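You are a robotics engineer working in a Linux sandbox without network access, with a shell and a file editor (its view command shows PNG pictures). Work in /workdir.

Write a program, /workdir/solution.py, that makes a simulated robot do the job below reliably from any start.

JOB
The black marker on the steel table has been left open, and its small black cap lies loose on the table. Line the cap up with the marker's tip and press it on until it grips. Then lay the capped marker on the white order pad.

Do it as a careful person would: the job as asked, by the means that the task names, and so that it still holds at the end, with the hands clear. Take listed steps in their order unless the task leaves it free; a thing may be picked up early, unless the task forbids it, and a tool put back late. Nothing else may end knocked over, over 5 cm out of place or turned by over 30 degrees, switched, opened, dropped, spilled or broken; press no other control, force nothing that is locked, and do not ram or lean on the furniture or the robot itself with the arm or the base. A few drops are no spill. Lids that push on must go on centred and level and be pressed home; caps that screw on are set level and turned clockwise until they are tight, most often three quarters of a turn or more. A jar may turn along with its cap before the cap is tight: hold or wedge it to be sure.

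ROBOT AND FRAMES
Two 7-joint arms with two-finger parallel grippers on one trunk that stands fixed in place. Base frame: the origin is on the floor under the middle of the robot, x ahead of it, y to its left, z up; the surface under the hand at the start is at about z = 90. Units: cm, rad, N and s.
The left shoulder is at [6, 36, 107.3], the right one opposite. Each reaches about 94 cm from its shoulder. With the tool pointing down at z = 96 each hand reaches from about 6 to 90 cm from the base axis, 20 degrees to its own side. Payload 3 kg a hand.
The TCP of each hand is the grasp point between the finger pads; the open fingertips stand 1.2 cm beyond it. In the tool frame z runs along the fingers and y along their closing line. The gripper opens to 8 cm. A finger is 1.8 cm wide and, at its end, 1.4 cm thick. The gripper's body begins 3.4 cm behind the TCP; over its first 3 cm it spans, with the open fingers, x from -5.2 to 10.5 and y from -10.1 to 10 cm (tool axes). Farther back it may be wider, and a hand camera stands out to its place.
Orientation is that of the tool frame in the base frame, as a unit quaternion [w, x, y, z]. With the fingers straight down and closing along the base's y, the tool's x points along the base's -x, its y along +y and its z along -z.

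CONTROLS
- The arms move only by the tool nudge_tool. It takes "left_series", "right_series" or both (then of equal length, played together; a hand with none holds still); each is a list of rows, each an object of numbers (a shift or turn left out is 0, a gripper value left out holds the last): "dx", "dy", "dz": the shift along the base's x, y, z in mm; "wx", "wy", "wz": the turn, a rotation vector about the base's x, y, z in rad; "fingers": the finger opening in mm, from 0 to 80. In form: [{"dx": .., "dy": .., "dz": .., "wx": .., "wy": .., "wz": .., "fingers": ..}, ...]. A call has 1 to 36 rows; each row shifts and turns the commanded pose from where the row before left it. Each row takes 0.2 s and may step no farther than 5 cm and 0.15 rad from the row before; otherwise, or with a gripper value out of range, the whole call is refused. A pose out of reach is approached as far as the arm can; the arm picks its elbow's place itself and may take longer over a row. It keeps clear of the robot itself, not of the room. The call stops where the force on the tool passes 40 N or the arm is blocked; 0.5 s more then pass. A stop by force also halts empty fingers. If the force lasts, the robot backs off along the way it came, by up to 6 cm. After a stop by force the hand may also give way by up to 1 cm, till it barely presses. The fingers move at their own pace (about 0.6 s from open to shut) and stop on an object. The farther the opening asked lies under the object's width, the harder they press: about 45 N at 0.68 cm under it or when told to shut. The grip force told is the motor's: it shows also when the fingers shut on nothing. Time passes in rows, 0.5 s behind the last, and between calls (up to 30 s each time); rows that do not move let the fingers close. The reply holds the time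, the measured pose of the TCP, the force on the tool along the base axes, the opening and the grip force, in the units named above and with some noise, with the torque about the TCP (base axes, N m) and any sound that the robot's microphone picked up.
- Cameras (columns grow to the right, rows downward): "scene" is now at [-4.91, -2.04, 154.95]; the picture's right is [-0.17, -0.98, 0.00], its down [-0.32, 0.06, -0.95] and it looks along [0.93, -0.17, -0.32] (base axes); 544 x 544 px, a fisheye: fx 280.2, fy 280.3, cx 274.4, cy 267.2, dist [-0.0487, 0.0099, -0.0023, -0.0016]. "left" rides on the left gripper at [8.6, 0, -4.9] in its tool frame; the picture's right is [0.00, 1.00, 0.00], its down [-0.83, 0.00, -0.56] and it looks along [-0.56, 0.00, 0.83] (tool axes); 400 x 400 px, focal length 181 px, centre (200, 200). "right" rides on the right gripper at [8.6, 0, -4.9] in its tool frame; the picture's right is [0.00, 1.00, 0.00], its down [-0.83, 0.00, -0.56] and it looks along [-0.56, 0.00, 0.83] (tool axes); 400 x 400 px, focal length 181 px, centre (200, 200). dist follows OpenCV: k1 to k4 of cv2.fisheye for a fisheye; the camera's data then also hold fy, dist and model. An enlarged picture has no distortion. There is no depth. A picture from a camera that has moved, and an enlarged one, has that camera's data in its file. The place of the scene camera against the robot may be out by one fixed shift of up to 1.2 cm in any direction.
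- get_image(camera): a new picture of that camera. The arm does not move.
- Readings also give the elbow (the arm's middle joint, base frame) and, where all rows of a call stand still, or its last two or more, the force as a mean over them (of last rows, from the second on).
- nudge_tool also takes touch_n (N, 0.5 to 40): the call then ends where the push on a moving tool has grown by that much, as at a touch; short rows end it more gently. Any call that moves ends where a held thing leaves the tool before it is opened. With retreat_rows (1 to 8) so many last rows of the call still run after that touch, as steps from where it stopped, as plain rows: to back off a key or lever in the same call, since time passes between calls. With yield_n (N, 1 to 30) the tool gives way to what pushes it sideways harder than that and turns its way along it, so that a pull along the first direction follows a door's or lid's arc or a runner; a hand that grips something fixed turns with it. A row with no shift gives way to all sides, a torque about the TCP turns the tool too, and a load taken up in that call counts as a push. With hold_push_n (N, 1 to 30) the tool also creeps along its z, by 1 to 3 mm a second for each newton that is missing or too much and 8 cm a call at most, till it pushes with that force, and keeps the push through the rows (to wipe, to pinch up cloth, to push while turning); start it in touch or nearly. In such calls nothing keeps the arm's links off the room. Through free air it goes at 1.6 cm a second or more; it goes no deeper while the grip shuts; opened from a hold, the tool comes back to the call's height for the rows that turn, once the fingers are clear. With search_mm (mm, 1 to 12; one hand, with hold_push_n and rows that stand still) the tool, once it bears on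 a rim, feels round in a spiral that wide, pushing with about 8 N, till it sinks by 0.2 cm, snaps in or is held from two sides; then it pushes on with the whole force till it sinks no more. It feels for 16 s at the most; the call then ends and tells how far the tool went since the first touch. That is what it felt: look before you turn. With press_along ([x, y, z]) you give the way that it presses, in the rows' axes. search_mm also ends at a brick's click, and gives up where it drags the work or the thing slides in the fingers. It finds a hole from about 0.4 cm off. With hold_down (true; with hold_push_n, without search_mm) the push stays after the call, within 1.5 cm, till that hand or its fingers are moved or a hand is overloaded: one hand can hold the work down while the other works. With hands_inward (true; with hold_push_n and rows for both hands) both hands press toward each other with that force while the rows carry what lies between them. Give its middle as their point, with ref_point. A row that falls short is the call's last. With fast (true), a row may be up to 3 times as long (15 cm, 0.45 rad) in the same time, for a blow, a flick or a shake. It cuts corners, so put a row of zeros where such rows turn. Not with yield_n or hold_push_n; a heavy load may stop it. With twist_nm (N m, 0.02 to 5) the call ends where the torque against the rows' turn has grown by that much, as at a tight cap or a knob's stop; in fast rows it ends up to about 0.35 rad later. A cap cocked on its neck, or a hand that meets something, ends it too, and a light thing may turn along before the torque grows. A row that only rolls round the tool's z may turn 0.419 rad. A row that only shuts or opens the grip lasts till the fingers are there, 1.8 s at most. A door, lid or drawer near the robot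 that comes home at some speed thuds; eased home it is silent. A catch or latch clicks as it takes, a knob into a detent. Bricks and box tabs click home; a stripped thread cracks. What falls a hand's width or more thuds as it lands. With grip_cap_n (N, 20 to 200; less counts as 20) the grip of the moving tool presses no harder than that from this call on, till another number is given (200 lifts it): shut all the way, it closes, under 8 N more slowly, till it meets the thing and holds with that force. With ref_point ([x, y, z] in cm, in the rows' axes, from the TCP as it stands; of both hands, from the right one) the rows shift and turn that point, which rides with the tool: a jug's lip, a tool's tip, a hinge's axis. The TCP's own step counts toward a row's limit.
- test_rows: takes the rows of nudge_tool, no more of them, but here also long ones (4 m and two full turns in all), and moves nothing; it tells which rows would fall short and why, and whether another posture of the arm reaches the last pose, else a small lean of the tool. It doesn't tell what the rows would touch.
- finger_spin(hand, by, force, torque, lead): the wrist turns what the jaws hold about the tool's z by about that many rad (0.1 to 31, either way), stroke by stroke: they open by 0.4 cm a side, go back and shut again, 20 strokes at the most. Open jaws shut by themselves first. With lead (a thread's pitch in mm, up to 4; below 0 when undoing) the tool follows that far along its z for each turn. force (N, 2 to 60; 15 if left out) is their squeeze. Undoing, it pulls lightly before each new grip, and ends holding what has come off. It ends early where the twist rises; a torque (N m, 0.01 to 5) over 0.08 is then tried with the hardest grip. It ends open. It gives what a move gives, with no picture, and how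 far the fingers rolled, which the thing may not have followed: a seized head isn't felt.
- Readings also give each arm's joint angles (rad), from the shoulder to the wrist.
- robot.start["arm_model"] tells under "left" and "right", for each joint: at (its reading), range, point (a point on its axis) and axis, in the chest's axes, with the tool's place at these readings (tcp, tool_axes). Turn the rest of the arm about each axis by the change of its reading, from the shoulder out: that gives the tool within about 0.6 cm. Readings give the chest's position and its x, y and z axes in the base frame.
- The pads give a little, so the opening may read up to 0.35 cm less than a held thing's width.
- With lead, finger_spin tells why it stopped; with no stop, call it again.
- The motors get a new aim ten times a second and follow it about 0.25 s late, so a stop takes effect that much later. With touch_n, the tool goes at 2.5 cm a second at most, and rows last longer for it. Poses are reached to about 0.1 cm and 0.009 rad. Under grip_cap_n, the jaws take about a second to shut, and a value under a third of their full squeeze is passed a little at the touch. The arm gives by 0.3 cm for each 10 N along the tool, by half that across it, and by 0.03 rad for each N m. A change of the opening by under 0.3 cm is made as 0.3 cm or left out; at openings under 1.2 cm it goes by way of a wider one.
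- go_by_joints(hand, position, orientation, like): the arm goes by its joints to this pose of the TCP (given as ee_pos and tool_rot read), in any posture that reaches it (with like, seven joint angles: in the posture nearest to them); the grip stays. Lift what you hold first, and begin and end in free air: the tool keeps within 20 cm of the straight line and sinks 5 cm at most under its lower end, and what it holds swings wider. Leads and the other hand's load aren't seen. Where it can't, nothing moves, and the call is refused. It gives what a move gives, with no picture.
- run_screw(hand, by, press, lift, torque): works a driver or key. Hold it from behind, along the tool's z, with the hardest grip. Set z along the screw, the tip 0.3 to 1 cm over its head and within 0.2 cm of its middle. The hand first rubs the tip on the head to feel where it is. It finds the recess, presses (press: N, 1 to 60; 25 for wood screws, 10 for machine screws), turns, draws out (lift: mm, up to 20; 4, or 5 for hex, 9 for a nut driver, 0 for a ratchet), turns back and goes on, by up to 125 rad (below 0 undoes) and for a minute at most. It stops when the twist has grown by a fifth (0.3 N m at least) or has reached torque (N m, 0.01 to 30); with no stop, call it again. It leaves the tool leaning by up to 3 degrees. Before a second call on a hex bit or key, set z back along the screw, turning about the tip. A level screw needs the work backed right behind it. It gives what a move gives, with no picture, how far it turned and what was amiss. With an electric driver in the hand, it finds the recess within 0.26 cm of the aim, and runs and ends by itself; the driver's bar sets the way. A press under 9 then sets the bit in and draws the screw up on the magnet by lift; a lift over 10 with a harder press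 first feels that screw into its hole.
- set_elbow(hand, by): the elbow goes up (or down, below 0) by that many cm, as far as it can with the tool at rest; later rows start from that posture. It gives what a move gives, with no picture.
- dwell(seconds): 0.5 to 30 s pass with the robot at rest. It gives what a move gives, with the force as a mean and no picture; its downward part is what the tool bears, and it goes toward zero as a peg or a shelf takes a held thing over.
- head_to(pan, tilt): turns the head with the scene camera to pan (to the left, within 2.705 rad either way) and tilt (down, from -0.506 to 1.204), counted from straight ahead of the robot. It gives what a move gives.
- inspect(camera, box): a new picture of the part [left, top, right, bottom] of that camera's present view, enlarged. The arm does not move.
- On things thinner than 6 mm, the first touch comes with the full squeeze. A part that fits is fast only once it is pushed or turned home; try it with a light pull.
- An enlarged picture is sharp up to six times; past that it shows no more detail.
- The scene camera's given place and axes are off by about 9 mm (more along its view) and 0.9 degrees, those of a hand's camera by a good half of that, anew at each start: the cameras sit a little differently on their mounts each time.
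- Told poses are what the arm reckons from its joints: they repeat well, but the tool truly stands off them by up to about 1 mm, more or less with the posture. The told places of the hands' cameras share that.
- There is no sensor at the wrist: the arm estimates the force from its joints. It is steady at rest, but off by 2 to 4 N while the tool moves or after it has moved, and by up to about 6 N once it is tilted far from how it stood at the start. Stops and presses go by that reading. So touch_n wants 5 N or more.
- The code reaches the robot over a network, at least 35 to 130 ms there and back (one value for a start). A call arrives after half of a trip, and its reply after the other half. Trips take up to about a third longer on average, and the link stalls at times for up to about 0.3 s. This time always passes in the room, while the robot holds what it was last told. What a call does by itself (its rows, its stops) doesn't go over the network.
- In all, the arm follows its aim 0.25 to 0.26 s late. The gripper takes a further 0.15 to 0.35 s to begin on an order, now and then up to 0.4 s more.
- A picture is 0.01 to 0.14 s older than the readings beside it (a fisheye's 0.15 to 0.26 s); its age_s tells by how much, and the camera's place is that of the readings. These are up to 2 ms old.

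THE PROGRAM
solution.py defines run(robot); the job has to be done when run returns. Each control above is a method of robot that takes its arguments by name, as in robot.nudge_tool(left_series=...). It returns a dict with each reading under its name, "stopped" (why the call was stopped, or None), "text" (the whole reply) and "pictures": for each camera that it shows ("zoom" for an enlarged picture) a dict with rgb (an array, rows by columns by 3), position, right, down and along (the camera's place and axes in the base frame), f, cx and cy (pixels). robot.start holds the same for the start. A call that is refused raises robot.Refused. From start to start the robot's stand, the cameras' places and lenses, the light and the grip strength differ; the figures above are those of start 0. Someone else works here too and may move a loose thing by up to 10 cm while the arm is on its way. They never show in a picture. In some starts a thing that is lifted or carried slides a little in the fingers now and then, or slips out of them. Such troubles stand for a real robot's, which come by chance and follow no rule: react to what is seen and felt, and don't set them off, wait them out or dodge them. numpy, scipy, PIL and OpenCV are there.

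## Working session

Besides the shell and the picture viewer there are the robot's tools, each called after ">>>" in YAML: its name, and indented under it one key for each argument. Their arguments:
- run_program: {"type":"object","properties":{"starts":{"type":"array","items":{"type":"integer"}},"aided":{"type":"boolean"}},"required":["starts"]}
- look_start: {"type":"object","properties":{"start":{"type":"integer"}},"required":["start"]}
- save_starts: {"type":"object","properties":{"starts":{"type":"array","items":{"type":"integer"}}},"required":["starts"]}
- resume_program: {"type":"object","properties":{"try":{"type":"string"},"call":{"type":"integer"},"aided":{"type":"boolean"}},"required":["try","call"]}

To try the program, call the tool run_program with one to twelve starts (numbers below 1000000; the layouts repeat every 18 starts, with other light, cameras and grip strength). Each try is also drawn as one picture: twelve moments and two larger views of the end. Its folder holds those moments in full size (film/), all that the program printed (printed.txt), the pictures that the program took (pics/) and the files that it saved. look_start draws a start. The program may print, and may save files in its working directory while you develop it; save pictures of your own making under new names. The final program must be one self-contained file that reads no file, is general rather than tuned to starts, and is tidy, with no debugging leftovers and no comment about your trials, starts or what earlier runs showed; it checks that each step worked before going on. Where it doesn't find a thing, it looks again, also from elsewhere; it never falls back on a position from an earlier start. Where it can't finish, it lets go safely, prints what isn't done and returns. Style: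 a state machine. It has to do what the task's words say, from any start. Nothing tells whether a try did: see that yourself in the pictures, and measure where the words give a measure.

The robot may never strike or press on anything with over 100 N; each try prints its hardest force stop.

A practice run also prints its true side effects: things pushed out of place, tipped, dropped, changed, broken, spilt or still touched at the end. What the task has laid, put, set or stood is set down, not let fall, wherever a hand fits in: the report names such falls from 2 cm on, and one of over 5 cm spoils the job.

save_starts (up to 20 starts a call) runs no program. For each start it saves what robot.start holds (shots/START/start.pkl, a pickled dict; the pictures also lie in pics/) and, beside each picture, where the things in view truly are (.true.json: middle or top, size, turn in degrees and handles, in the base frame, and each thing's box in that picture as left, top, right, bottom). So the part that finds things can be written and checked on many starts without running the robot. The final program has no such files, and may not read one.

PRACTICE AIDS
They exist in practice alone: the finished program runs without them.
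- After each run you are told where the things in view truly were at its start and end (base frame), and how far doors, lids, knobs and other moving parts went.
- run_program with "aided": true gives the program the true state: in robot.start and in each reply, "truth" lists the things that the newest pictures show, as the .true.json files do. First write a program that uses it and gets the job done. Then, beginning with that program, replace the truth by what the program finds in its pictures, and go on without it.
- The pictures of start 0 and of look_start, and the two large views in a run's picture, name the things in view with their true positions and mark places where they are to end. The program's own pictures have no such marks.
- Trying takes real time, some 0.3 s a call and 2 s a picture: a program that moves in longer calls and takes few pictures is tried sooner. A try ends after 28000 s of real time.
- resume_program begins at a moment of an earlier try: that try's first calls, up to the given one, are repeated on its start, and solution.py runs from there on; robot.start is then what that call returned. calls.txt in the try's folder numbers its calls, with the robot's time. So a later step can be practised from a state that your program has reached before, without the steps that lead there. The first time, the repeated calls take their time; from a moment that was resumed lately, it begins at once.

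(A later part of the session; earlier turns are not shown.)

>>> run_program:
  starts: [5,6,7,8,9,10,11,12,13,14,15,16]
  aided: true

```text
start 5: the program ran to its end; ended at 72 s after 65 calls; force stops 0; side effects: none; picture: runs/011_start5/film.png
truly, at the start (base frame, cm): marker middle [69.3, -9.5, 90.7], turned -78.0 degrees; order pad middle [65.8, 11.8, 90.7], turned -66.0 degrees; box lid middle [62.9, 33.2, 96.1], turned to 98.4 degrees (shut 98.0, open 0.0); fried-chicken box middle [65.8, 34.4, 95.9], turned -67.0 degrees; corner tab middle [59.8, -23.5, 92.5], turned to 0.0 degrees (shut 89.0, open 0.0); corner tab middle [60.0, -23.4, 92.5], turned to -0.0 degrees (shut 89.0, open 0.0); lid side flap middle [67.8, -19.8, 92.5], turned to -0.0 degrees (shut 101.0, open 0.0); lid side flap middle [67.6, -20.1, 92.3], turned to 0.0 degrees (shut 101.0, open 0.0); back wall panel middle [65.4, -34.8, 92.5], turned to -0.1 degrees (shut 83.0, open 0.0); side wall panel middle [52.1, -28.1, 92.4], turned to -0.0 degrees (shut 80.0, open 0.0); side wall panel middle [51.8, -27.8, 92.5], turned to -0.0 degrees (shut 80.0, open 0.0); side wall panel middle [51.6, -27.9, 92.5], turned to -0.0 degrees (shut 80.0, open 0.0); stiff spare blank middle [63.6, -36.1, 92.2], turned -62.0 degrees; stiff spare blank middle [63.6, -35.8, 92.0], turned -61.0 degrees; stiff spare blank middle [63.4, -35.8, 91.9], turned -62.0 degrees; box lid middle [74.1, -30.3, 92.5], turned to 0.0 degrees (shut 97.0, open 0.0)
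truly, at the end (base frame, cm): marker middle [64.8, 11.8, 91.5], turned -86.0 degrees; order pad middle [65.8, 11.8, 90.7], turned -66.0 degrees; bottle cap middle [75.9, 1.7, 108.5], turned -70.0 degrees; lid side flap middle [68.5, 25.8, 96.5], turned to 99.4 degrees (shut 104.0, open 0.0); marker cap middle [70.4, 11.7, 91.6], turned 144.0 degrees; frosted bottle middle [75.9, 1.7, 99.4], turned -70.0 degrees; box lid middle [62.9, 33.2, 96.1], turned to 98.4 degrees (shut 98.0, open 0.0); fried-chicken box middle [81.7, 15.5, 97.9], turned -44.0 degrees; fried-chicken box middle [65.8, 34.4, 95.9], turned -67.0 degrees; fried-chicken box middle [85.9, 17.3, 99.4], turned -21.0 degrees; crumpled wrapper middle [82.5, 8.3, 91.1], turned -80.0 degrees; fried-chicken box middle [87.5, 21.5, 99.9], turned -3.0 degrees; lid side flap middle [78.8, 31.5, 90.8], turned to 1.3 degrees (shut 104.0, open 0.0); fried-chicken box middle [86.5, 27.9, 99.5], turned 7.0 degrees; lid side flap middle [80.5, 30.2, 91.3], turned to -0.2 degrees (shut 104.0, open 0.0); crumpled wrapper middle [87.4, 4.3, 90.7], turned -80.0 degrees
truly, parts that move: box lid turns from 98 (shut) to 0 (open) degrees: 98.4 at the start, 98.4 to 98.4 on the way, 98.4 at the end; corner tab turns from 89 (shut) to 0 (open) degrees: 0 at the start, 0 to 0 on the way, 0 at the end; corner tab turns from 89 (shut) to 0 (open) degrees: -0 at the start, -0 to -0 on the way, -0 at the end; lid side flap turns from 101 (shut) to 0 (open) degrees: -0 at the start, -0 to -0 on the way, -0 at the end; lid side flap turns from 101 (shut) to 0 (open) degrees: 0 at the start, 0 to 0 on the way, 0 at the end; back wall panel turns from 83 (shut) to 0 (open) degrees: -0.1 at the start, -0.1 to -0.1 on the way, -0.1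 at the end; side wall panel turns from 80 (shut) to 0 (open) degrees: -0 at the start, -0 to -0 on the way, -0 at the end; side wall panel turns from 80 (shut) to 0 (open) degrees: -0 at the start, -0 to -0 on the way, -0 at the end
 pad [65.8, 11.8, 90.7] -66.0 0
62.7 padF  | ker [59.3, 11.8, 101.3] -90.0 90 in [-2.47  0.01  0.72] | cap [64.9, 11.8, 101.3] 38.0 90 | pad [65.8, 11.8, 90.7] -66.0 0
64.1 padF2  | ker [64.9, 11.8, 96.3] -90.0 90 in [-2.63 -0.04  0.79] | cap [70.5, 11.7, 96.3] 57.0 90 | pad [65.8, 11.8, 90.7] -66.0 0
grip 68.7 right [62.34, 11.81, 92.53] F [0.1, -1.3, -0.2] gap 3.55 0.0 stop: None {}
71.6 end  | ker [64.8, 11.8, 91.5] -86.0 89 | cap [70.4, 11.7, 91.6] 144.0 89 | pad [65.8, 11.8, 90.7] -66.0 0

start 6: the program ran to its end; ended at 83 s after 80 calls; force stops 0; side effects: none; picture: runs/011_start6/film.png
truly, at the start (base frame, cm): marker middle [69.3, -14.5, 90.7], turned -78.0 degrees; order pad middle [65.8, 6.8, 90.7], turned -66.0 degrees; box lid middle [62.9, 28.2, 96.1], turned to 98.4 degrees (shut 98.0, open 0.0); fried-chicken box middle [65.8, 29.4, 95.9], turned -67.0 degrees; bottle cap middle [75.9, -3.3, 108.5], turned -70.0 degrees; fried-chicken box middle [81.7, 10.5, 97.9], turned -44.0 degrees; side wall panel middle [51.6, -32.9, 92.5], turned to -0.0 degrees (shut 80.0, open 0.0); side wall panel middle [51.8, -32.8, 92.5], turned to -0.0 degrees (shut 80.0, open 0.0); side wall panel middle [51.5, -33.4, 92.3], turned to 0.0 degrees (shut 80.0, open 0.0); corner tab middle [59.8, -28.5, 92.5], turned to 0.0 degrees (shut 89.0, open 0.0); fried-chicken box middle [85.9, 12.3, 99.4], turned -21.0 degrees; corner tab middle [43.5, -36.7, 92.5], turned to 0.0 degrees (shut 89.0, open 0.0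); corner tab middle [43.3, -37.0, 92.5], turned to 0.0 degrees (shut 89.0, open 0.0); corner tab middle [43.7, -37.1, 92.4], turned to 0.0 degrees (shut 89.0, open 0.0); frosted bottle middle [75.9, -3.3, 99.4], turned -70.0 degrees; corner tab middle [43.2, -37.5, 92.3], turned to 0.0 degrees (shut 89.0, open 0.0)
truly, at the end (base frame, cm): marker middle [64.8, 6.8, 91.5], turned -87.0 degrees; order pad middle [65.8, 6.8, 90.7], turned -66.0 degrees; bottle cap middle [75.9, -3.3, 108.5], turned -70.0 degrees; lid side flap middle [68.5, 20.8, 96.5], turned to 99.4 degrees (shut 104.0, open 0.0); marker cap middle [70.4, 6.7, 91.6], turned 162.0 degrees; frosted bottle middle [75.9, -3.3, 99.4], turned -70.0 degrees; box lid middle [62.9, 28.2, 96.1], turned to 98.4 degrees (shut 98.0, open 0.0); fried-chicken box middle [81.7, 10.5, 97.9], turned -44.0 degrees; fried-chicken box middle [65.8, 29.4, 95.9], turned -67.0 degrees; fried-chicken box middle [85.9, 12.3, 99.4], turned -21.0 degrees; crumpled wrapper middle [82.5, 3.3, 91.1], turned -80.0 degrees; fried-chicken box middle [87.5, 16.5, 99.9], turned -3.0 degrees; lid side flap middle [78.8, 26.5, 90.8], turned to 1.3 degrees (shut 104.0, open 0.0); fried-chicken box middle [86.5, 22.9, 99.5], turned 7.0 degrees; lid side flap middle [80.5, 25.2, 91.3], turned to -0.2 degrees (shut 104.0, open 0.0); crumpled wrapper middle [87.4, -0.7, 90.7], turned -80.0 degrees
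truly, parts that move: box lid turns from 98 (shut) to 0 (open) degrees: 98.4 at the start, 98.4 to 98.4 on the way, 98.4 at the end; side wall panel turns from 80 (shut) to 0 (open) degrees: -0 at the start, -0 to -0 on the way, -0 at the end; side wall panel turns from 80 (shut) to 0 (open) degrees: -0 at the start, -0 to -0 on the way, -0 at the end; side wall panel turns from 80 (shut) to 0 (open) degrees: 0 at the start, 0 to 0 on the way, 0 at the end; corner tab turns from 89 (shut) to 0 (open) degrees: 0 at the start, 0 to 0 on the way, 0 at the end; corner tab turns from 89 (shut) to 0 (open) degrees: 0 at the start, 0 to 0 on the way, 0 at the end; corner tab turns from 89 (shut) to 0 (open) degrees: 0 at the start, 0 to 0 on the way, 0 at the end; corner tab turns from 89 (shut) to 0 (open) degrees: 0 at the start, 0 to 0 on the way, 0 at the end
9.0 65 | pad [65.8, 6.8, 90.7] -66.0 0
74.2 padF  | ker [59.3, 6.8, 101.3] -90.0 90 in [-2.51 -0.04  0.68] | cap [64.9, 6.7, 101.3] -110.0 90 | pad [65.8, 6.8, 90.7] -66.0 0
75.4 padF2  | ker [64.8, 6.8, 96.4] -90.0 90 in [-2.43 -0.01  0.67] | cap [70.4, 6.7, 96.4] -115.0 90 | pad [65.8, 6.8, 90.7] -66.0 0
grip 79.9 right [62.33, 6.8, 92.51] F [-0.6, -0.3, 1.5] gap 3.46 0.1 stop: None {}
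82.7 end  | ker [64.8, 6.8, 91.5] -87.0 89 | cap [70.4, 6.7, 91.6] 162.0 89 | pad [65.8, 6.8, 90.7] -66.0 0

start 7: the program ran to its end; ended at 81 s after 80 calls; force stops 0; side effects: none; picture: runs/011_start7/film.png
truly, at the start (base frame, cm): marker middle [74.3, -9.5, 90.7], turned -78.0 degrees; order pad middle [70.8, 11.8, 90.7], turned -66.0 degrees; box lid middle [67.9, 33.2, 96.1], turned to 98.4 degrees (shut 98.0, open 0.0); fried-chicken box middle [70.8, 34.4, 95.9], turned -67.0 degrees; corner tab middle [64.8, -23.5, 92.5], turned to 0.0 degrees (shut 89.0, open 0.0); corner tab middle [65.0, -23.5, 92.5], turned to -0.0 degrees (shut 89.0, open 0.0); side wall panel middle [56.8, -27.8, 92.5], turned to -0.0 degrees (shut 80.0, open 0.0); side wall panel middle [56.6, -27.9, 92.5], turned to -0.0 degrees (shut 80.0, open 0.0); lid side flap middle [72.7, -19.8, 92.5], turned to -0.0 degrees (shut 101.0, open 0.0); side wall panel middle [56.5, -28.4, 92.3], turned to 0.0 degrees (shut 80.0, open 0.0); fried-chicken box middle [86.7, 15.4, 97.9], turned -44.0 degrees; bottle cap middle [80.9, 1.7, 108.5], turned -70.0 degrees; marker cap middle [67.1, -6.0, 92.1], turned -90.0 degrees; back wall panel middle [70.4, -34.8, 92.5], turned to -0.1 degrees (shut 83.0, open 0.0); frosted bottle middle [80.9, 1.7, 99.4], turned -70.0 degrees; stiff spare blank middle [68.6, -35.8, 92.0], turned -61.0 degrees
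truly, at the end (base frame, cm): marker middle [69.8, 11.5, 91.5], turned 85.0 degrees; order pad middle [70.8, 11.8, 90.7], turned -66.0 degrees; bottle cap middle [80.9, 1.7, 108.5], turned -70.0 degrees; lid side flap middle [73.5, 25.8, 96.5], turned to 99.4 degrees (shut 104.0, open 0.0); marker cap middle [75.4, 11.3, 91.5], turned -91.0 degrees; frosted bottle middle [80.9, 1.7, 99.4], turned -70.0 degrees; box lid middle [67.9, 33.2, 96.1], turned to 98.4 degrees (shut 98.0, open 0.0); fried-chicken box middle [86.7, 15.4, 97.9], turned -44.0 degrees; fried-chicken box middle [70.8, 34.4, 95.9], turned -67.0 degrees; fried-chicken box middle [90.9, 17.3, 99.4], turned -21.0 degrees; crumpled wrapper middle [87.5, 8.3, 91.1], turned -80.0 degrees; fried-chicken box middle [92.5, 21.5, 99.9], turned -3.0 degrees; lid side flap middle [83.8, 31.5, 90.8], turned to 1.3 degrees (shut 104.0, open 0.0); fried-chicken box middle [91.5, 27.9, 99.5], turned 7.0 degrees; lid side flap middle [85.5, 30.2, 91.3], turned to -0.2 degrees (shut 104.0, open 0.0); crumpled wrapper middle [92.4, 4.3, 90.7], turned -80.0 degrees
truly, parts that move: box lid turns from 98 (shut) to 0 (open) degrees: 98.4 at the start, 98.4 to 98.4 on the way, 98.4 at the end; corner tab turns from 89 (shut) to 0 (open) degrees: 0 at the start, 0 to 0 on the way, 0 at the end; corner tab turns from 89 (shut) to 0 (open) degrees: -0 at the start, -0 to -0 on the way, -0 at the end; side wall panel turns from 80 (shut) to 0 (open) degrees: -0 at the start, -0 to -0 on the way, -0 at the end; side wall panel turns from 80 (shut) to 0 (open) degrees: -0 at the start, -0 to -0 on the way, -0 at the end; lid side flap turns from 101 (shut) to 0 (open) degrees: -0 at the start, -0 to -0 on the way, -0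 at the end; side wall panel turns from 80 (shut) to 0 (open) degrees: 0 at the start, 0 to 0 on the way, 0 at the end; back wall panel turns from 83 (shut) to 0 (open) degrees: -0.1 at the start, -0.1 to -0.1 on the way, -0.1 at the end
 pad [70.8, 11.8, 90.7] -66.0 0
73.2 padF  | ker [64.3, 11.8, 101.3] -89.0 90 in [-2.5   0.02  0.69] | cap [69.9, 11.7, 101.3] -99.0 90 | pad [70.8, 11.8, 90.7] -66.0 0
74.4 padF2  | ker [69.8, 11.8, 96.4] -89.0 90 in [-2.55  0.04  0.67] | cap [75.4, 11.7, 96.5] -109.0 90 | pad [70.8, 11.8, 90.7] -66.0 0
grip 78.7 right [67.26, 11.77, 92.53] F [0.8, 1.4, 1.6] gap 3.48 0.1 stop: None {}
81.4 end  | ker [69.8, 11.5, 91.5] 85.0 90 | cap [75.4, 11.3, 91.5] -91.0 90 | pad [70.8, 11.8, 90.7] -66.0 0

start 8: the program ran to its end; ended at 130 s after 116 calls; force stops 0; side effects: marker/cap tipped; picture: runs/011_start8/film.png
truly, at the start (base frame, cm): marker middle [69.3, -9.5, 90.7], turned -78.0 degrees; order pad middle [65.8, 11.8, 90.7], turned -66.0 degrees; corner tab middle [59.8, -23.5, 92.5], turned to 0.0 degrees (shut 89.0, open 0.0); corner tab middle [60.0, -23.5, 92.5], turned to -0.0 degrees (shut 89.0, open 0.0); lid side flap middle [67.7, -19.8, 92.5], turned to -0.0 degrees (shut 101.0, open 0.0); bottle cap middle [75.9, 1.7, 108.5], turned -70.0 degrees; lid side flap middle [67.6, -20.1, 92.3], turned to 0.0 degrees (shut 101.0, open 0.0); side wall panel middle [51.8, -27.8, 92.5], turned to -0.0 degrees (shut 80.0, open 0.0); side wall panel middle [51.6, -27.9, 92.5], turned to -0.0 degrees (shut 80.0, open 0.0); box lid middle [62.9, 33.2, 96.1], turned to 98.4 degrees (shut 98.0, open 0.0); side wall panel middle [51.5, -28.4, 92.3], turned to 0.0 degrees (shut 80.0, open 0.0); marker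 cap middle [62.1, -6.0, 92.1], turned -90.0 degrees; fried-chicken box middle [65.8, 34.4, 95.9], turned -67.0 degrees; back wall panel middle [65.4, -34.8, 92.5], turned to -0.1 degrees (shut 83.0, open 0.0); corner tab middle [43.5, -31.7, 92.5], turned to 0.0 degrees (shut 89.0, open 0.0); corner tab middle [43.7, -32.1, 92.4], turned to 0.0 degrees (shut 89.0, open 0.0)
truly, at the end (base frame, cm): marker middle [64.4, 11.9, 91.4], turned -90.0 degrees; order pad middle [66.0, 11.8, 90.7], turned -66.0 degrees; lid side flap middle [68.5, 25.8, 96.5], turned to 99.4 degrees (shut 104.0, open 0.0); bottle cap middle [77.1, 2.1, 108.5], turned -68.0 degrees; marker cap middle [69.8, 6.6, 91.4], turned -135.0 degrees; box lid middle [62.9, 33.2, 96.1], turned to 98.4 degrees (shut 98.0, open 0.0); frosted bottle middle [77.1, 2.1, 99.4], turned -68.0 degrees; fried-chicken box middle [65.8, 34.4, 95.9], turned -67.0 degrees; fried-chicken box middle [81.7, 15.4, 97.9], turned -44.0 degrees; fried-chicken box middle [85.9, 17.3, 99.4], turned -21.0 degrees; crumpled wrapper middle [82.5, 8.3, 91.1], turned -80.0 degrees; fried-chicken box middle [87.5, 21.5, 99.9], turned -3.0 degrees; lid side flap middle [78.8, 31.5, 90.8], turned to 1.3 degrees (shut 104.0, open 0.0); lid side flap middle [80.5, 30.2, 91.3], turned to -0.2 degrees (shut 104.0, open 0.0); fried-chicken box middle [86.5, 27.9, 99.5], turned 7.0 degrees; lid side flap middle [67.7, -19.8, 92.5], turned to -0.0 degrees (shut 101.0, open 0.0)
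truly, parts that move: corner tab turns from 89 (shut) to 0 (open) degrees: 0 at the start, 0 to 0 on the way, 0 at the end; corner tab turns from 89 (shut) to 0 (open) degrees: -0 at the start, -0 to -0 on the way, -0 at the end; lid side flap turns from 101 (shut) to 0 (open) degrees: -0 at the start, -0 to -0 on the way, -0 at the end; lid side flap turns from 101 (shut) to 0 (open) degrees: 0 at the start, 0 to 0 on the way, 0 at the end; side wall panel turns from 80 (shut) to 0 (open) degrees: -0 at the start, -0 to -0 on the way, -0 at the end; side wall panel turns from 80 (shut) to 0 (open) degrees: -0 at the start, -0 to -0 on the way, -0 at the end; box lid turns from 98 (shut) to 0 (open) degrees: 98.4 at the start, 98.4 to 98.4 on the way, 98.4 at the end; side wall panel turns from 80 (shut) to 0 (open) degrees: 0 at the start, 0 to 0 on the way, 0 at the end
, 11.8, 90.7] -66.0 0
120.7 padF  | ker [61.9, 11.9, 100.3] -122.0 100 in [-5.04  0.08  1.72] | cap [69.7, 6.6, 91.4] -133.0 107 | pad [65.8, 11.8, 90.7] -66.0 0
121.8 padF2  | ker [64.4, 11.9, 95.4] -122.0 100 in [-5.11  0.05  1.63] | cap [69.7, 6.6, 91.4] -133.0 107 | pad [65.8, 11.8, 90.7] -66.0 0
grip 126.5 right [59.28, 11.77, 92.53] F [2.7, 1.3, 1.0] gap 3.48 0.0 stop: None {}
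129.3 end  | ker [64.4, 11.9, 91.4] -90.0 90 | cap [69.8, 6.6, 91.4] -135.0 107 | pad [66.0, 11.8, 90.7] -66.0 0

start 9: the program ran to its end; ended at 41 s after 43 calls; force stops 0; side effects: marker/cap is still touched; picture: runs/011_start9/film.png
truly, at the start (base frame, cm): marker middle [69.3, -14.5, 90.7], turned -78.0 degrees; order pad middle [65.8, 6.8, 90.7], turned -66.0 degrees; box lid middle [62.9, 28.2, 96.1], turned to 98.4 degrees (shut 98.0, open 0.0); fried-chicken box middle [65.8, 29.4, 95.9], turned -67.0 degrees; corner tab middle [59.8, -28.5, 92.5], turned to 0.0 degrees (shut 89.0, open 0.0); corner tab middle [60.0, -28.5, 92.5], turned to -0.0 degrees (shut 89.0, open 0.0); bottle cap middle [75.9, -3.3, 108.5], turned -70.0 degrees; lid side flap middle [67.7, -24.8, 92.5], turned to -0.0 degrees (shut 101.0, open 0.0); lid side flap middle [67.6, -25.1, 92.3], turned to 0.0 degrees (shut 101.0, open 0.0); back wall panel middle [65.4, -39.8, 92.5], turned to -0.1 degrees (shut 83.0, open 0.0); side wall panel middle [52.1, -33.1, 92.4], turned to -0.0 degrees (shut 80.0, open 0.0); side wall panel middle [51.8, -32.8, 92.5], turned to -0.0 degrees (shut 80.0, open 0.0); side wall panel middle [51.6, -32.9, 92.5], turned to -0.0 degrees (shut 80.0, open 0.0); stiff spare blank middle [63.6, -41.1, 92.2], turned -62.0 degrees; stiff spare blank middle [63.6, -40.8, 92.0], turned -61.0 degrees; stiff spare blank middle [63.4, -40.9, 91.9], turned -62.0 degrees
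truly, at the end (base frame, cm): marker middle [74.2, -16.1, 90.8], turned -71.0 degrees; order pad middle [65.8, 6.8, 90.7], turned -66.0 degrees; marker cap middle [62.7, 14.1, 123.8], turned -47.0 degrees; bottle cap middle [75.9, -3.3, 108.5], turned -70.0 degrees; lid side flap middle [68.5, 20.8, 96.5], turned to 99.4 degrees (shut 104.0, open 0.0); box lid middle [62.9, 28.2, 96.1], turned to 98.4 degrees (shut 98.0, open 0.0); frosted bottle middle [75.9, -3.3, 99.4], turned -70.0 degrees; fried-chicken box middle [81.7, 10.4, 97.9], turned -44.0 degrees; fried-chicken box middle [65.8, 29.4, 95.9], turned -67.0 degrees; lid side flap middle [67.7, -24.8, 92.5], turned to -0.0 degrees (shut 101.0, open 0.0); lid side flap middle [67.6, -25.1, 92.3], turned to 0.0 degrees (shut 101.0, open 0.0); lid side flap middle [68.0, -25.4, 92.3], turned to -0.0 degrees (shut 101.0, open 0.0); fried-chicken box middle [85.9, 12.3, 99.4], turned -21.0 degrees; corner tab middle [59.8, -28.5, 92.5], turned to 0.0 degrees (shut 89.0, open 0.0); corner tab middle [60.0, -28.5, 92.5], turned to -0.0 degrees (shut 89.0, open 0.0); corner tab middle [60.3, -28.8, 92.4], turned to -0.0 degrees (shut 89.0, open 0.0)
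truly, parts that move: box lid turns from 98 (shut) to 0 (open) degrees: 98.4 at the start, 98.4 to 98.4 on the way, 98.4 at the end; corner tab turns from 89 (shut) to 0 (open) degrees: 0 at the start, 0 to 0 on the way, 0 at the end; corner tab turns from 89 (shut) to 0 (open) degrees: -0 at the start, -0 to -0 on the way, -0 at the end; lid side flap turns from 101 (shut) to 0 (open) degrees: -0 at the start, -0 to -0 on the way, -0 at the end; lid side flap turns from 101 (shut) to 0 (open) degrees: 0 at the start, 0 to 0 on the way, 0 at the end; back wall panel turns from 83 (shut) to 0 (open) degrees: -0.1 at the start, -0.1 to -0.1 on the way, -0.1 at the end; side wall panel turns from 80 (shut) to 0 (open) degrees: -0 at the start, -0 to -0 on the way, -0 at the end; side wall panel turns from 80 (shut) to 0 (open) degrees: -0 at the start, -0 to -0 on the way, -0 at the end
 90.7] -66.0 0
37.5 preS  | ker [74.2, -16.1, 90.8] -71.0 90 in [ -1.29 -14.28   7.97] | cap [59.7, -6.3, 103.3] -24.0 65 in [0.22 0.08 1.18] | pad [65.8, 6.8, 90.7] -66.0 0
LOST
41.0 survey  | ker [74.2, -16.1, 90.8] -71.0 90 in [-11.16  -0.    34.17] | cap [62.7, 14.0, 123.8] -47.0 1 in [0.28 0.01 1.13] | pad [65.8, 6.8, 90.7] -66.0 0
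41.0 survey  | ker [74.2, -16.1, 90.8] -71.0 90 in [-11.16  -0.    34.17] | cap [62.7, 14.1, 123.8] -47.0 1 in [0.28 0.11 1.13] | pad [65.8, 6.8, 90.7] -66.0 0

start 10: the program ran to its end; ended at 106 s after 101 calls; force stops 0; side effects: none; picture: runs/011_start10/film.png
truly, at the start (base frame, cm): marker middle [74.3, -9.5, 90.7], turned -78.0 degrees; order pad middle [70.8, 11.8, 90.7], turned -66.0 degrees; box lid middle [67.9, 33.2, 96.1], turned to 98.4 degrees (shut 98.0, open 0.0); fried-chicken box middle [70.8, 34.4, 95.9], turned -67.0 degrees; side wall panel middle [56.6, -27.9, 92.5], turned to -0.0 degrees (shut 80.0, open 0.0); side wall panel middle [56.8, -27.8, 92.5], turned to -0.0 degrees (shut 80.0, open 0.0); side wall panel middle [56.7, -28.2, 92.3], turned to -0.0 degrees (shut 80.0, open 0.0); side wall panel middle [56.5, -28.4, 92.3], turned to 0.0 degrees (shut 80.0, open 0.0); corner tab middle [64.8, -23.5, 92.5], turned to 0.0 degrees (shut 89.0, open 0.0); corner tab middle [65.0, -23.4, 92.5], turned to -0.0 degrees (shut 89.0, open 0.0); corner tab middle [48.7, -32.1, 92.4], turned to 0.0 degrees (shut 89.0, open 0.0); corner tab middle [48.5, -31.7, 92.5], turned to 0.0 degrees (shut 89.0, open 0.0); corner tab middle [48.3, -32.0, 92.5], turned to 0.0 degrees (shut 89.0, open 0.0); corner tab middle [48.2, -32.5, 92.3], turned to 0.0 degrees (shut 89.0, open 0.0); blue-backed box blank middle [62.3, -39.0, 92.5], turned -63.0 degrees; stiff spare blank middle [68.6, -36.1, 92.2], turned -62.0 degrees
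truly, at the end (base frame, cm): marker middle [69.8, 11.9, 91.5], turned -88.0 degrees; order pad middle [71.0, 11.9, 90.7], turned -66.0 degrees; bottle cap middle [80.9, 1.7, 108.5], turned -70.0 degrees; lid side flap middle [73.5, 25.8, 96.5], turned to 99.4 degrees (shut 104.0, open 0.0); marker cap middle [75.4, 11.8, 91.6], turned 92.0 degrees; frosted bottle middle [80.9, 1.7, 99.4], turned -70.0 degrees; box lid middle [67.9, 33.2, 96.1], turned to 98.4 degrees (shut 98.0, open 0.0); fried-chicken box middle [86.7, 15.5, 97.9], turned -44.0 degrees; fried-chicken box middle [70.8, 34.4, 95.9], turned -67.0 degrees; fried-chicken box middle [90.9, 17.3, 99.4], turned -21.0 degrees; crumpled wrapper middle [87.5, 8.3, 91.1], turned -80.0 degrees; fried-chicken box middle [92.5, 21.5, 99.9], turned -3.0 degrees; lid side flap middle [83.8, 31.5, 90.8], turned to 1.3 degrees (shut 104.0, open 0.0); fried-chicken box middle [91.5, 27.9, 99.5], turned 7.0 degrees; lid side flap middle [85.5, 30.2, 91.3], turned to -0.2 degrees (shut 104.0, open 0.0); crumpled wrapper middle [92.4, 4.3, 90.7], turned -80.0 degrees
truly, parts that move: box lid turns from 98 (shut) to 0 (open) degrees: 98.4 at the start, 98.4 to 98.4 on the way, 98.4 at the end; side wall panel turns from 80 (shut) to 0 (open) degrees: -0 at the start, -0 to -0 on the way, -0 at the end; side wall panel turns from 80 (shut) to 0 (open) degrees: -0 at the start, -0 to -0 on the way, -0 at the end; side wall panel turns from 80 (shut) to 0 (open) degrees: -0 at the start, -0 to -0 on the way, -0 at the end; side wall panel turns from 80 (shut) to 0 (open) degrees: 0 at the start, 0 to 0 on the way, 0 at the end; corner tab turns from 89 (shut) to 0 (open) degrees: 0 at the start, 0 to 0 on the way,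 0 at the end; corner tab turns from 89 (shut) to 0 (open) degrees: -0 at the start, -0 to -0 on the way, -0 at the end; corner tab turns from 89 (shut) to 0 (open) degrees: 0 at the start, 0 to 0 on the way, 0 at the end
 pad [70.8, 11.8, 90.7] -66.0 0
98.0 padF  | ker [64.3, 11.7, 101.1] -103.0 94 in [-2.47 -0.07  0.89] | cap [70.0, 11.6, 100.7] 75.0 94 | pad [70.8, 11.8, 90.7] -66.0 0
99.2 padF2  | ker [69.8, 11.8, 96.2] -103.0 93 in [-2.51 -0.03  0.91] | cap [75.4, 11.7, 95.9] 76.0 93 | pad [70.8, 11.8, 90.7] -66.0 0
grip 103.5 right [67.3, 11.83, 92.44] F [0.6, 1.1, 0.9] gap 3.48 0.0 stop: None {}
106.4 end  | ker [69.8, 11.9, 91.5] -88.0 89 | cap [75.4, 11.8, 91.6] 92.0 89 | pad [71.0, 11.9, 90.7] -66.0 0

start 11: the program ran to its end; ended at 68 s after 65 calls; force stops 0; side effects: none; picture: runs/011_start11/film.png
truly, at the start (base frame, cm): marker middle [69.3, -9.5, 90.7], turned -78.0 degrees; order pad middle [65.8, 11.8, 90.7], turned -66.0 degrees; bottle cap middle [75.9, 1.7, 108.5], turned -70.0 degrees; box lid middle [62.9, 33.2, 96.1], turned to 98.4 degrees (shut 98.0, open 0.0); fried-chicken box middle [65.8, 34.4, 95.9], turned -67.0 degrees; corner tab middle [59.8, -23.5, 92.5], turned to 0.0 degrees (shut 89.0, open 0.0); corner tab middle [60.0, -23.5, 92.5], turned to -0.0 degrees (shut 89.0, open 0.0); lid side flap middle [67.7, -19.8, 92.5], turned to -0.0 degrees (shut 101.0, open 0.0); fried-chicken box middle [81.7, 15.4, 97.9], turned -44.0 degrees; side wall panel middle [51.8, -27.8, 92.5], turned to -0.0 degrees (shut 80.0, open 0.0); marker cap middle [62.1, -6.0, 92.1], turned -90.0 degrees; side wall panel middle [51.6, -27.9, 92.5], turned to -0.0 degrees (shut 80.0, open 0.0); side wall panel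 middle [51.5, -28.4, 92.3], turned to 0.0 degrees (shut 80.0, open 0.0); fried-chicken box middle [85.9, 17.3, 99.4], turned -21.0 degrees; fried-chicken box middle [87.5, 21.5, 99.9], turned -3.0 degrees; fried-chicken box middle [86.5, 27.9, 99.5], turned 7.0 degrees
truly, at the end (base frame, cm): marker middle [64.8, 11.9, 91.5], turned -87.0 degrees; order pad middle [65.8, 11.8, 90.7], turned -66.0 degrees; bottle cap middle [75.9, 1.7, 108.5], turned -70.0 degrees; marker cap middle [70.4, 11.8, 91.6], turned 128.0 degrees; frosted bottle middle [75.9, 1.7, 99.4], turned -70.0 degrees; box lid middle [62.9, 33.2, 96.1], turned to 98.4 degrees (shut 98.0, open 0.0); fried-chicken box middle [81.7, 15.4, 97.9], turned -44.0 degrees; fried-chicken box middle [65.8, 34.4, 95.9], turned -67.0 degrees; fried-chicken box middle [85.9, 17.3, 99.4], turned -21.0 degrees; crumpled wrapper middle [82.5, 8.3, 91.1], turned -80.0 degrees; fried-chicken box middle [87.5, 21.5, 99.9], turned -3.0 degrees; lid side flap middle [78.8, 31.5, 90.8], turned to 1.3 degrees (shut 104.0, open 0.0); fried-chicken box middle [86.5, 27.9, 99.5], turned 7.0 degrees; lid side flap middle [80.5, 30.2, 91.3], turned to -0.2 degrees (shut 104.0, open 0.0); crumpled wrapper middle [87.4, 4.3, 90.7], turned -80.0 degrees; lid side flap middle [67.7, -19.8, 92.5], turned to -0.0 degrees (shut 101.0, open 0.0)
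truly, parts that move: box lid turns from 98 (shut) to 0 (open) degrees: 98.4 at the start, 98.4 to 98.4 on the way, 98.4 at the end; corner tab turns from 89 (shut) to 0 (open) degrees: 0 at the start, 0 to 0 on the way, 0 at the end; corner tab turns from 89 (shut) to 0 (open) degrees: -0 at the start, -0 to -0 on the way, -0 at the end; lid side flap turns from 101 (shut) to 0 (open) degrees: -0 at the start, -0 to -0 on the way, -0 at the end; side wall panel turns from 80 (shut) to 0 (open) degrees: -0 at the start, -0 to -0 on the way, -0 at the end; side wall panel turns from 80 (shut) to 0 (open) degrees: -0 at the start, -0 to -0 on the way, -0 at the end; side wall panel turns from 80 (shut) to 0 (open) degrees: 0 at the start, 0 to 0 on the way, 0 at the end; lid side flap turns from 104 (shut) to 0 (open) degrees: 99.4 at the start, 99.4 to 99.4 on the way, 99.4 at the end
pad [65.8, 11.8, 90.7] -66.0 0
59.5 padF  | ker [59.3, 11.9, 101.4] -91.0 90 in [-2.47  0.14  0.67] | cap [64.9, 11.8, 101.4] -18.0 90 | pad [65.8, 11.8, 90.7] -66.0 0
60.7 padF2  | ker [64.8, 11.9, 96.4] -91.0 90 in [-2.48  0.11  0.63] | cap [70.4, 11.8, 96.4] -21.0 90 | pad [65.8, 11.8, 90.7] -66.0 0
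grip 65.1 right [62.31, 11.83, 92.48] F [0.9, 1.6, -1.0] gap 3.48 0.1 stop: None {}
67.8 end  | ker [64.8, 11.9, 91.5] -87.0 89 | cap [70.4, 11.8, 91.6] 128.0 89 | pad [65.8, 11.8, 90.7] -66.0 0

start 12: the program ran to its end; ended at 75 s after 68 calls; force stops 0; side effects: none; picture: runs/011_start12/film.png
truly, at the start (base frame, cm): marker middle [74.3, -9.5, 90.7], turned -78.0 degrees; order pad middle [70.8, 11.8, 90.7], turned -66.0 degrees; box lid middle [67.9, 33.2, 96.1], turned to 98.4 degrees (shut 98.0, open 0.0); fried-chicken box middle [70.8, 34.4, 95.9], turned -67.0 degrees; side wall panel middle [56.6, -27.9, 92.5], turned to -0.0 degrees (shut 80.0, open 0.0); side wall panel middle [56.8, -27.8, 92.5], turned to -0.0 degrees (shut 80.0, open 0.0); side wall panel middle [56.5, -28.4, 92.3], turned to 0.0 degrees (shut 80.0, open 0.0); corner tab middle [48.5, -31.7, 92.5], turned to 0.0 degrees (shut 89.0, open 0.0); corner tab middle [48.3, -32.0, 92.5], turned to 0.0 degrees (shut 89.0, open 0.0); corner tab middle [48.7, -32.1, 92.4], turned to 0.0 degrees (shut 89.0, open 0.0); corner tab middle [48.2, -32.5, 92.3], turned to 0.0 degrees (shut 89.0, open 0.0); corner tab middle [64.8, -23.5, 92.5], turned to 0.0 degrees (shut 89.0, open 0.0); blue-backed box blank middle [62.3, -39.0, 92.5], turned -63.0 degrees; front wall panel middle [54.1, -43.1, 92.5], turned to 0.0 degrees (shut 83.0, open 0.0); front wall panel middle [54.0, -43.5, 92.3], turned to 0.0 degrees (shut 83.0, open 0.0); stiff spare blank middle [68.4, -35.9, 91.9], turned -62.0 degrees
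truly, at the end (base frame, cm): marker middle [69.8, 11.8, 91.5], turned -86.0 degrees; order pad middle [70.8, 11.8, 90.7], turned -66.0 degrees; bottle cap middle [80.9, 1.7, 108.5], turned -70.0 degrees; lid side flap middle [73.5, 25.8, 96.5], turned to 99.4 degrees (shut 104.0, open 0.0); marker cap middle [75.4, 11.7, 91.6], turned -146.0 degrees; frosted bottle middle [80.9, 1.7, 99.4], turned -70.0 degrees; box lid middle [67.9, 33.2, 96.1], turned to 98.4 degrees (shut 98.0, open 0.0); fried-chicken box middle [86.7, 15.4, 97.9], turned -44.0 degrees; fried-chicken box middle [70.8, 34.4, 95.9], turned -67.0 degrees; fried-chicken box middle [90.9, 17.3, 99.4], turned -21.0 degrees; crumpled wrapper middle [87.5, 8.3, 91.1], turned -80.0 degrees; fried-chicken box middle [92.5, 21.5, 99.9], turned -3.0 degrees; lid side flap middle [83.8, 31.5, 90.8], turned to 1.3 degrees (shut 104.0, open 0.0); fried-chicken box middle [91.5, 27.9, 99.5], turned 7.0 degrees; lid side flap middle [85.5, 30.2, 91.3], turned to -0.2 degrees (shut 104.0, open 0.0); crumpled wrapper middle [92.4, 4.3, 90.7], turned -80.0 degrees
truly, parts that move: box lid turns from 98 (shut) to 0 (open) degrees: 98.4 at the start, 98.4 to 98.4 on the way, 98.4 at the end; side wall panel turns from 80 (shut) to 0 (open) degrees: -0 at the start, -0 to -0 on the way, -0 at the end; side wall panel turns from 80 (shut) to 0 (open) degrees: -0 at the start, -0 to -0 on the way, -0 at the end; side wall panel turns from 80 (shut) to 0 (open) degrees: 0 at the start, 0 to 0 on the way, 0 at the end; corner tab turns from 89 (shut) to 0 (open) degrees: 0 at the start, 0 to 0 on the way, 0 at the end; corner tab turns from 89 (shut) to 0 (open) degrees: 0 at the start, 0 to 0 on the way, 0 at the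 end; corner tab turns from 89 (shut) to 0 (open) degrees: 0 at the start, 0 to 0 on the way, 0 at the end; corner tab turns from 89 (shut) to 0 (open) degrees: 0 at the start, 0 to 0 on the way, 0 at the end
d [70.8, 11.8, 90.7] -66.0 0
66.5 padF  | ker [64.4, 11.8, 101.3] -91.0 90 in [-2.56  0.01  0.67] | cap [70.0, 11.7, 101.3] -45.0 90 | pad [70.8, 11.8, 90.7] -66.0 0
67.8 padF2  | ker [69.8, 11.8, 96.4] -91.0 90 in [-2.53 -0.01  0.66] | cap [75.4, 11.7, 96.3] -51.0 90 | pad [70.8, 11.8, 90.7] -66.0 0
grip 72.3 right [67.26, 11.78, 92.48] F [-1.8, -2.0, 0.7] gap 3.46 0.0 stop: None {}
75.1 end  | ker [69.8, 11.8, 91.5] -86.0 89 | cap [75.4, 11.7, 91.6] -146.0 89 | pad [70.8, 11.8, 90.7] -66.0 0

start 13: the program ran to its end; ended at 45 s after 43 calls; force stops 0; side effects: marker/cap tipped; marker/cap is still touched; picture: runs/011_start13/film.png
truly, at the start (base frame, cm): marker middle [69.3, -9.5, 90.7], turned -78.0 degrees; order pad middle [65.8, 11.8, 90.7], turned -66.0 degrees; box lid middle [62.9, 33.2, 96.1], turned to 98.4 degrees (shut 98.0, open 0.0); fried-chicken box middle [65.8, 34.4, 95.9], turned -67.0 degrees; corner tab middle [59.8, -23.5, 92.5], turned to 0.0 degrees (shut 89.0, open 0.0); corner tab middle [60.0, -23.4, 92.5], turned to -0.0 degrees (shut 89.0, open 0.0); side wall panel middle [51.8, -27.8, 92.5], turned to -0.0 degrees (shut 80.0, open 0.0); side wall panel middle [51.6, -27.9, 92.5], turned to -0.0 degrees (shut 80.0, open 0.0); side wall panel middle [51.5, -28.4, 92.3], turned to 0.0 degrees (shut 80.0, open 0.0); lid side flap middle [67.8, -19.8, 92.5], turned to -0.0 degrees (shut 101.0, open 0.0); marker cap middle [62.1, -6.0, 92.1], turned -90.0 degrees; corner tab middle [43.5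, -31.7, 92.5], turned to 0.0 degrees (shut 89.0, open 0.0); corner tab middle [43.7, -32.1, 92.4], turned to 0.0 degrees (shut 89.0, open 0.0); corner tab middle [43.3, -32.0, 92.5], turned to 0.0 degrees (shut 89.0, open 0.0); corner tab middle [43.2, -32.5, 92.3], turned to 0.0 degrees (shut 89.0, open 0.0); back wall panel middle [65.4, -34.8, 92.5], turned to -0.1 degrees (shut 83.0, open 0.0)
truly, at the end (base frame, cm): marker middle [75.1, -12.8, 90.8], turned 119.0 degrees; order pad middle [65.8, 11.8, 90.7], turned -66.0 degrees; marker cap middle [59.9, -1.1, 103.7], turned -90.0 degrees; lid side flap middle [66.8, -19.0, 92.5], turned to -0.5 degrees (shut 101.0, open 0.0); lid side flap middle [67.1, -19.1, 92.4], turned to -0.5 degrees (shut 101.0, open 0.0); corner tab middle [59.2, -23.0, 92.5], turned to 0.3 degrees (shut 89.0, open 0.0); corner tab middle [59.0, -23.1, 92.5], turned to 0.3 degrees (shut 89.0, open 0.0); lid side flap middle [67.6, -20.1, 92.3], turned to -0.1 degrees (shut 101.0, open 0.0); corner tab middle [60.3, -23.7, 92.4], turned to 0.2 degrees (shut 89.0, open 0.0); lid side flap middle [68.0, -20.4, 92.3], turned to -0.1 degrees (shut 101.0, open 0.0); corner tab middle [59.6, -23.9, 92.3], turned to 0.1 degrees (shut 89.0, open 0.0); corner tab middle [60.0, -24.0, 92.3], turned to 0.1 degrees (shut 89.0, open 0.0); frosted bottle middle [72.7, 2.5, 99.4], turned -100.0 degrees; side wall panel middle [52.1, -28.1, 92.4], turned to 0.1 degrees (shut 80.0, open 0.0); side wall panel middle [51.2, -27.6, 92.5], turned to 0.3 degrees (shut 80.0, open 0.0); side wall panel middle [51.0, -27.7, 92.5], turned to 0.3 degrees (shut 80.0, open 0.0)
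truly, parts that move: box lid turns from 98 (shut) to 0 (open) degrees: 98.4 at the start, 98.4 to 98.4 on the way, 98.4 at the end; corner tab turns from 89 (shut) to 0 (open) degrees: 0 at the start, 0 to 0.2 on the way, 0.2 at the end; corner tab turns from 89 (shut) to 0 (open) degrees: -0 at the start, -0 to -0 on the way, -0 at the end; side wall panel turns from 80 (shut) to 0 (open) degrees: -0 at the start, -0 to -0 on the way, -0 at the end; side wall panel turns from 80 (shut) to 0 (open) degrees: -0 at the start, -0 to -0 on the way, -0 at the end; side wall panel turns from 80 (shut) to 0 (open) degrees: 0 at the start, 0 to 0 on the way, -0 at the end; lid side flap turns from 101 (shut) to 0 (open) degrees: -0 at the start, -0 to -0 on the way, -0 at the end; corner tab turns from 89 (shut) to 0 (open) degrees: 0 at the start, 0 to 0 on the way, 0 at the end
] -66.0 0
43.9 preS  | ker [75.1, -12.8, 90.8] 119.0 90 in [11.58 10.71  6.59] | cap [59.9, -1.3, 103.5] -90.0 65 in [-0.01 -0.09  1.15] | pad [65.8, 11.8, 90.7] -66.0 0
LOST
45.1 survey  | ker [75.1, -12.8, 90.8] 119.0 90 in [11.6  10.71  6.6 ] | cap [59.9, -1.1, 103.7] -90.0 64 in [-0.03 -0.05  1.15] | pad [65.8, 11.8, 90.7] -66.0 0
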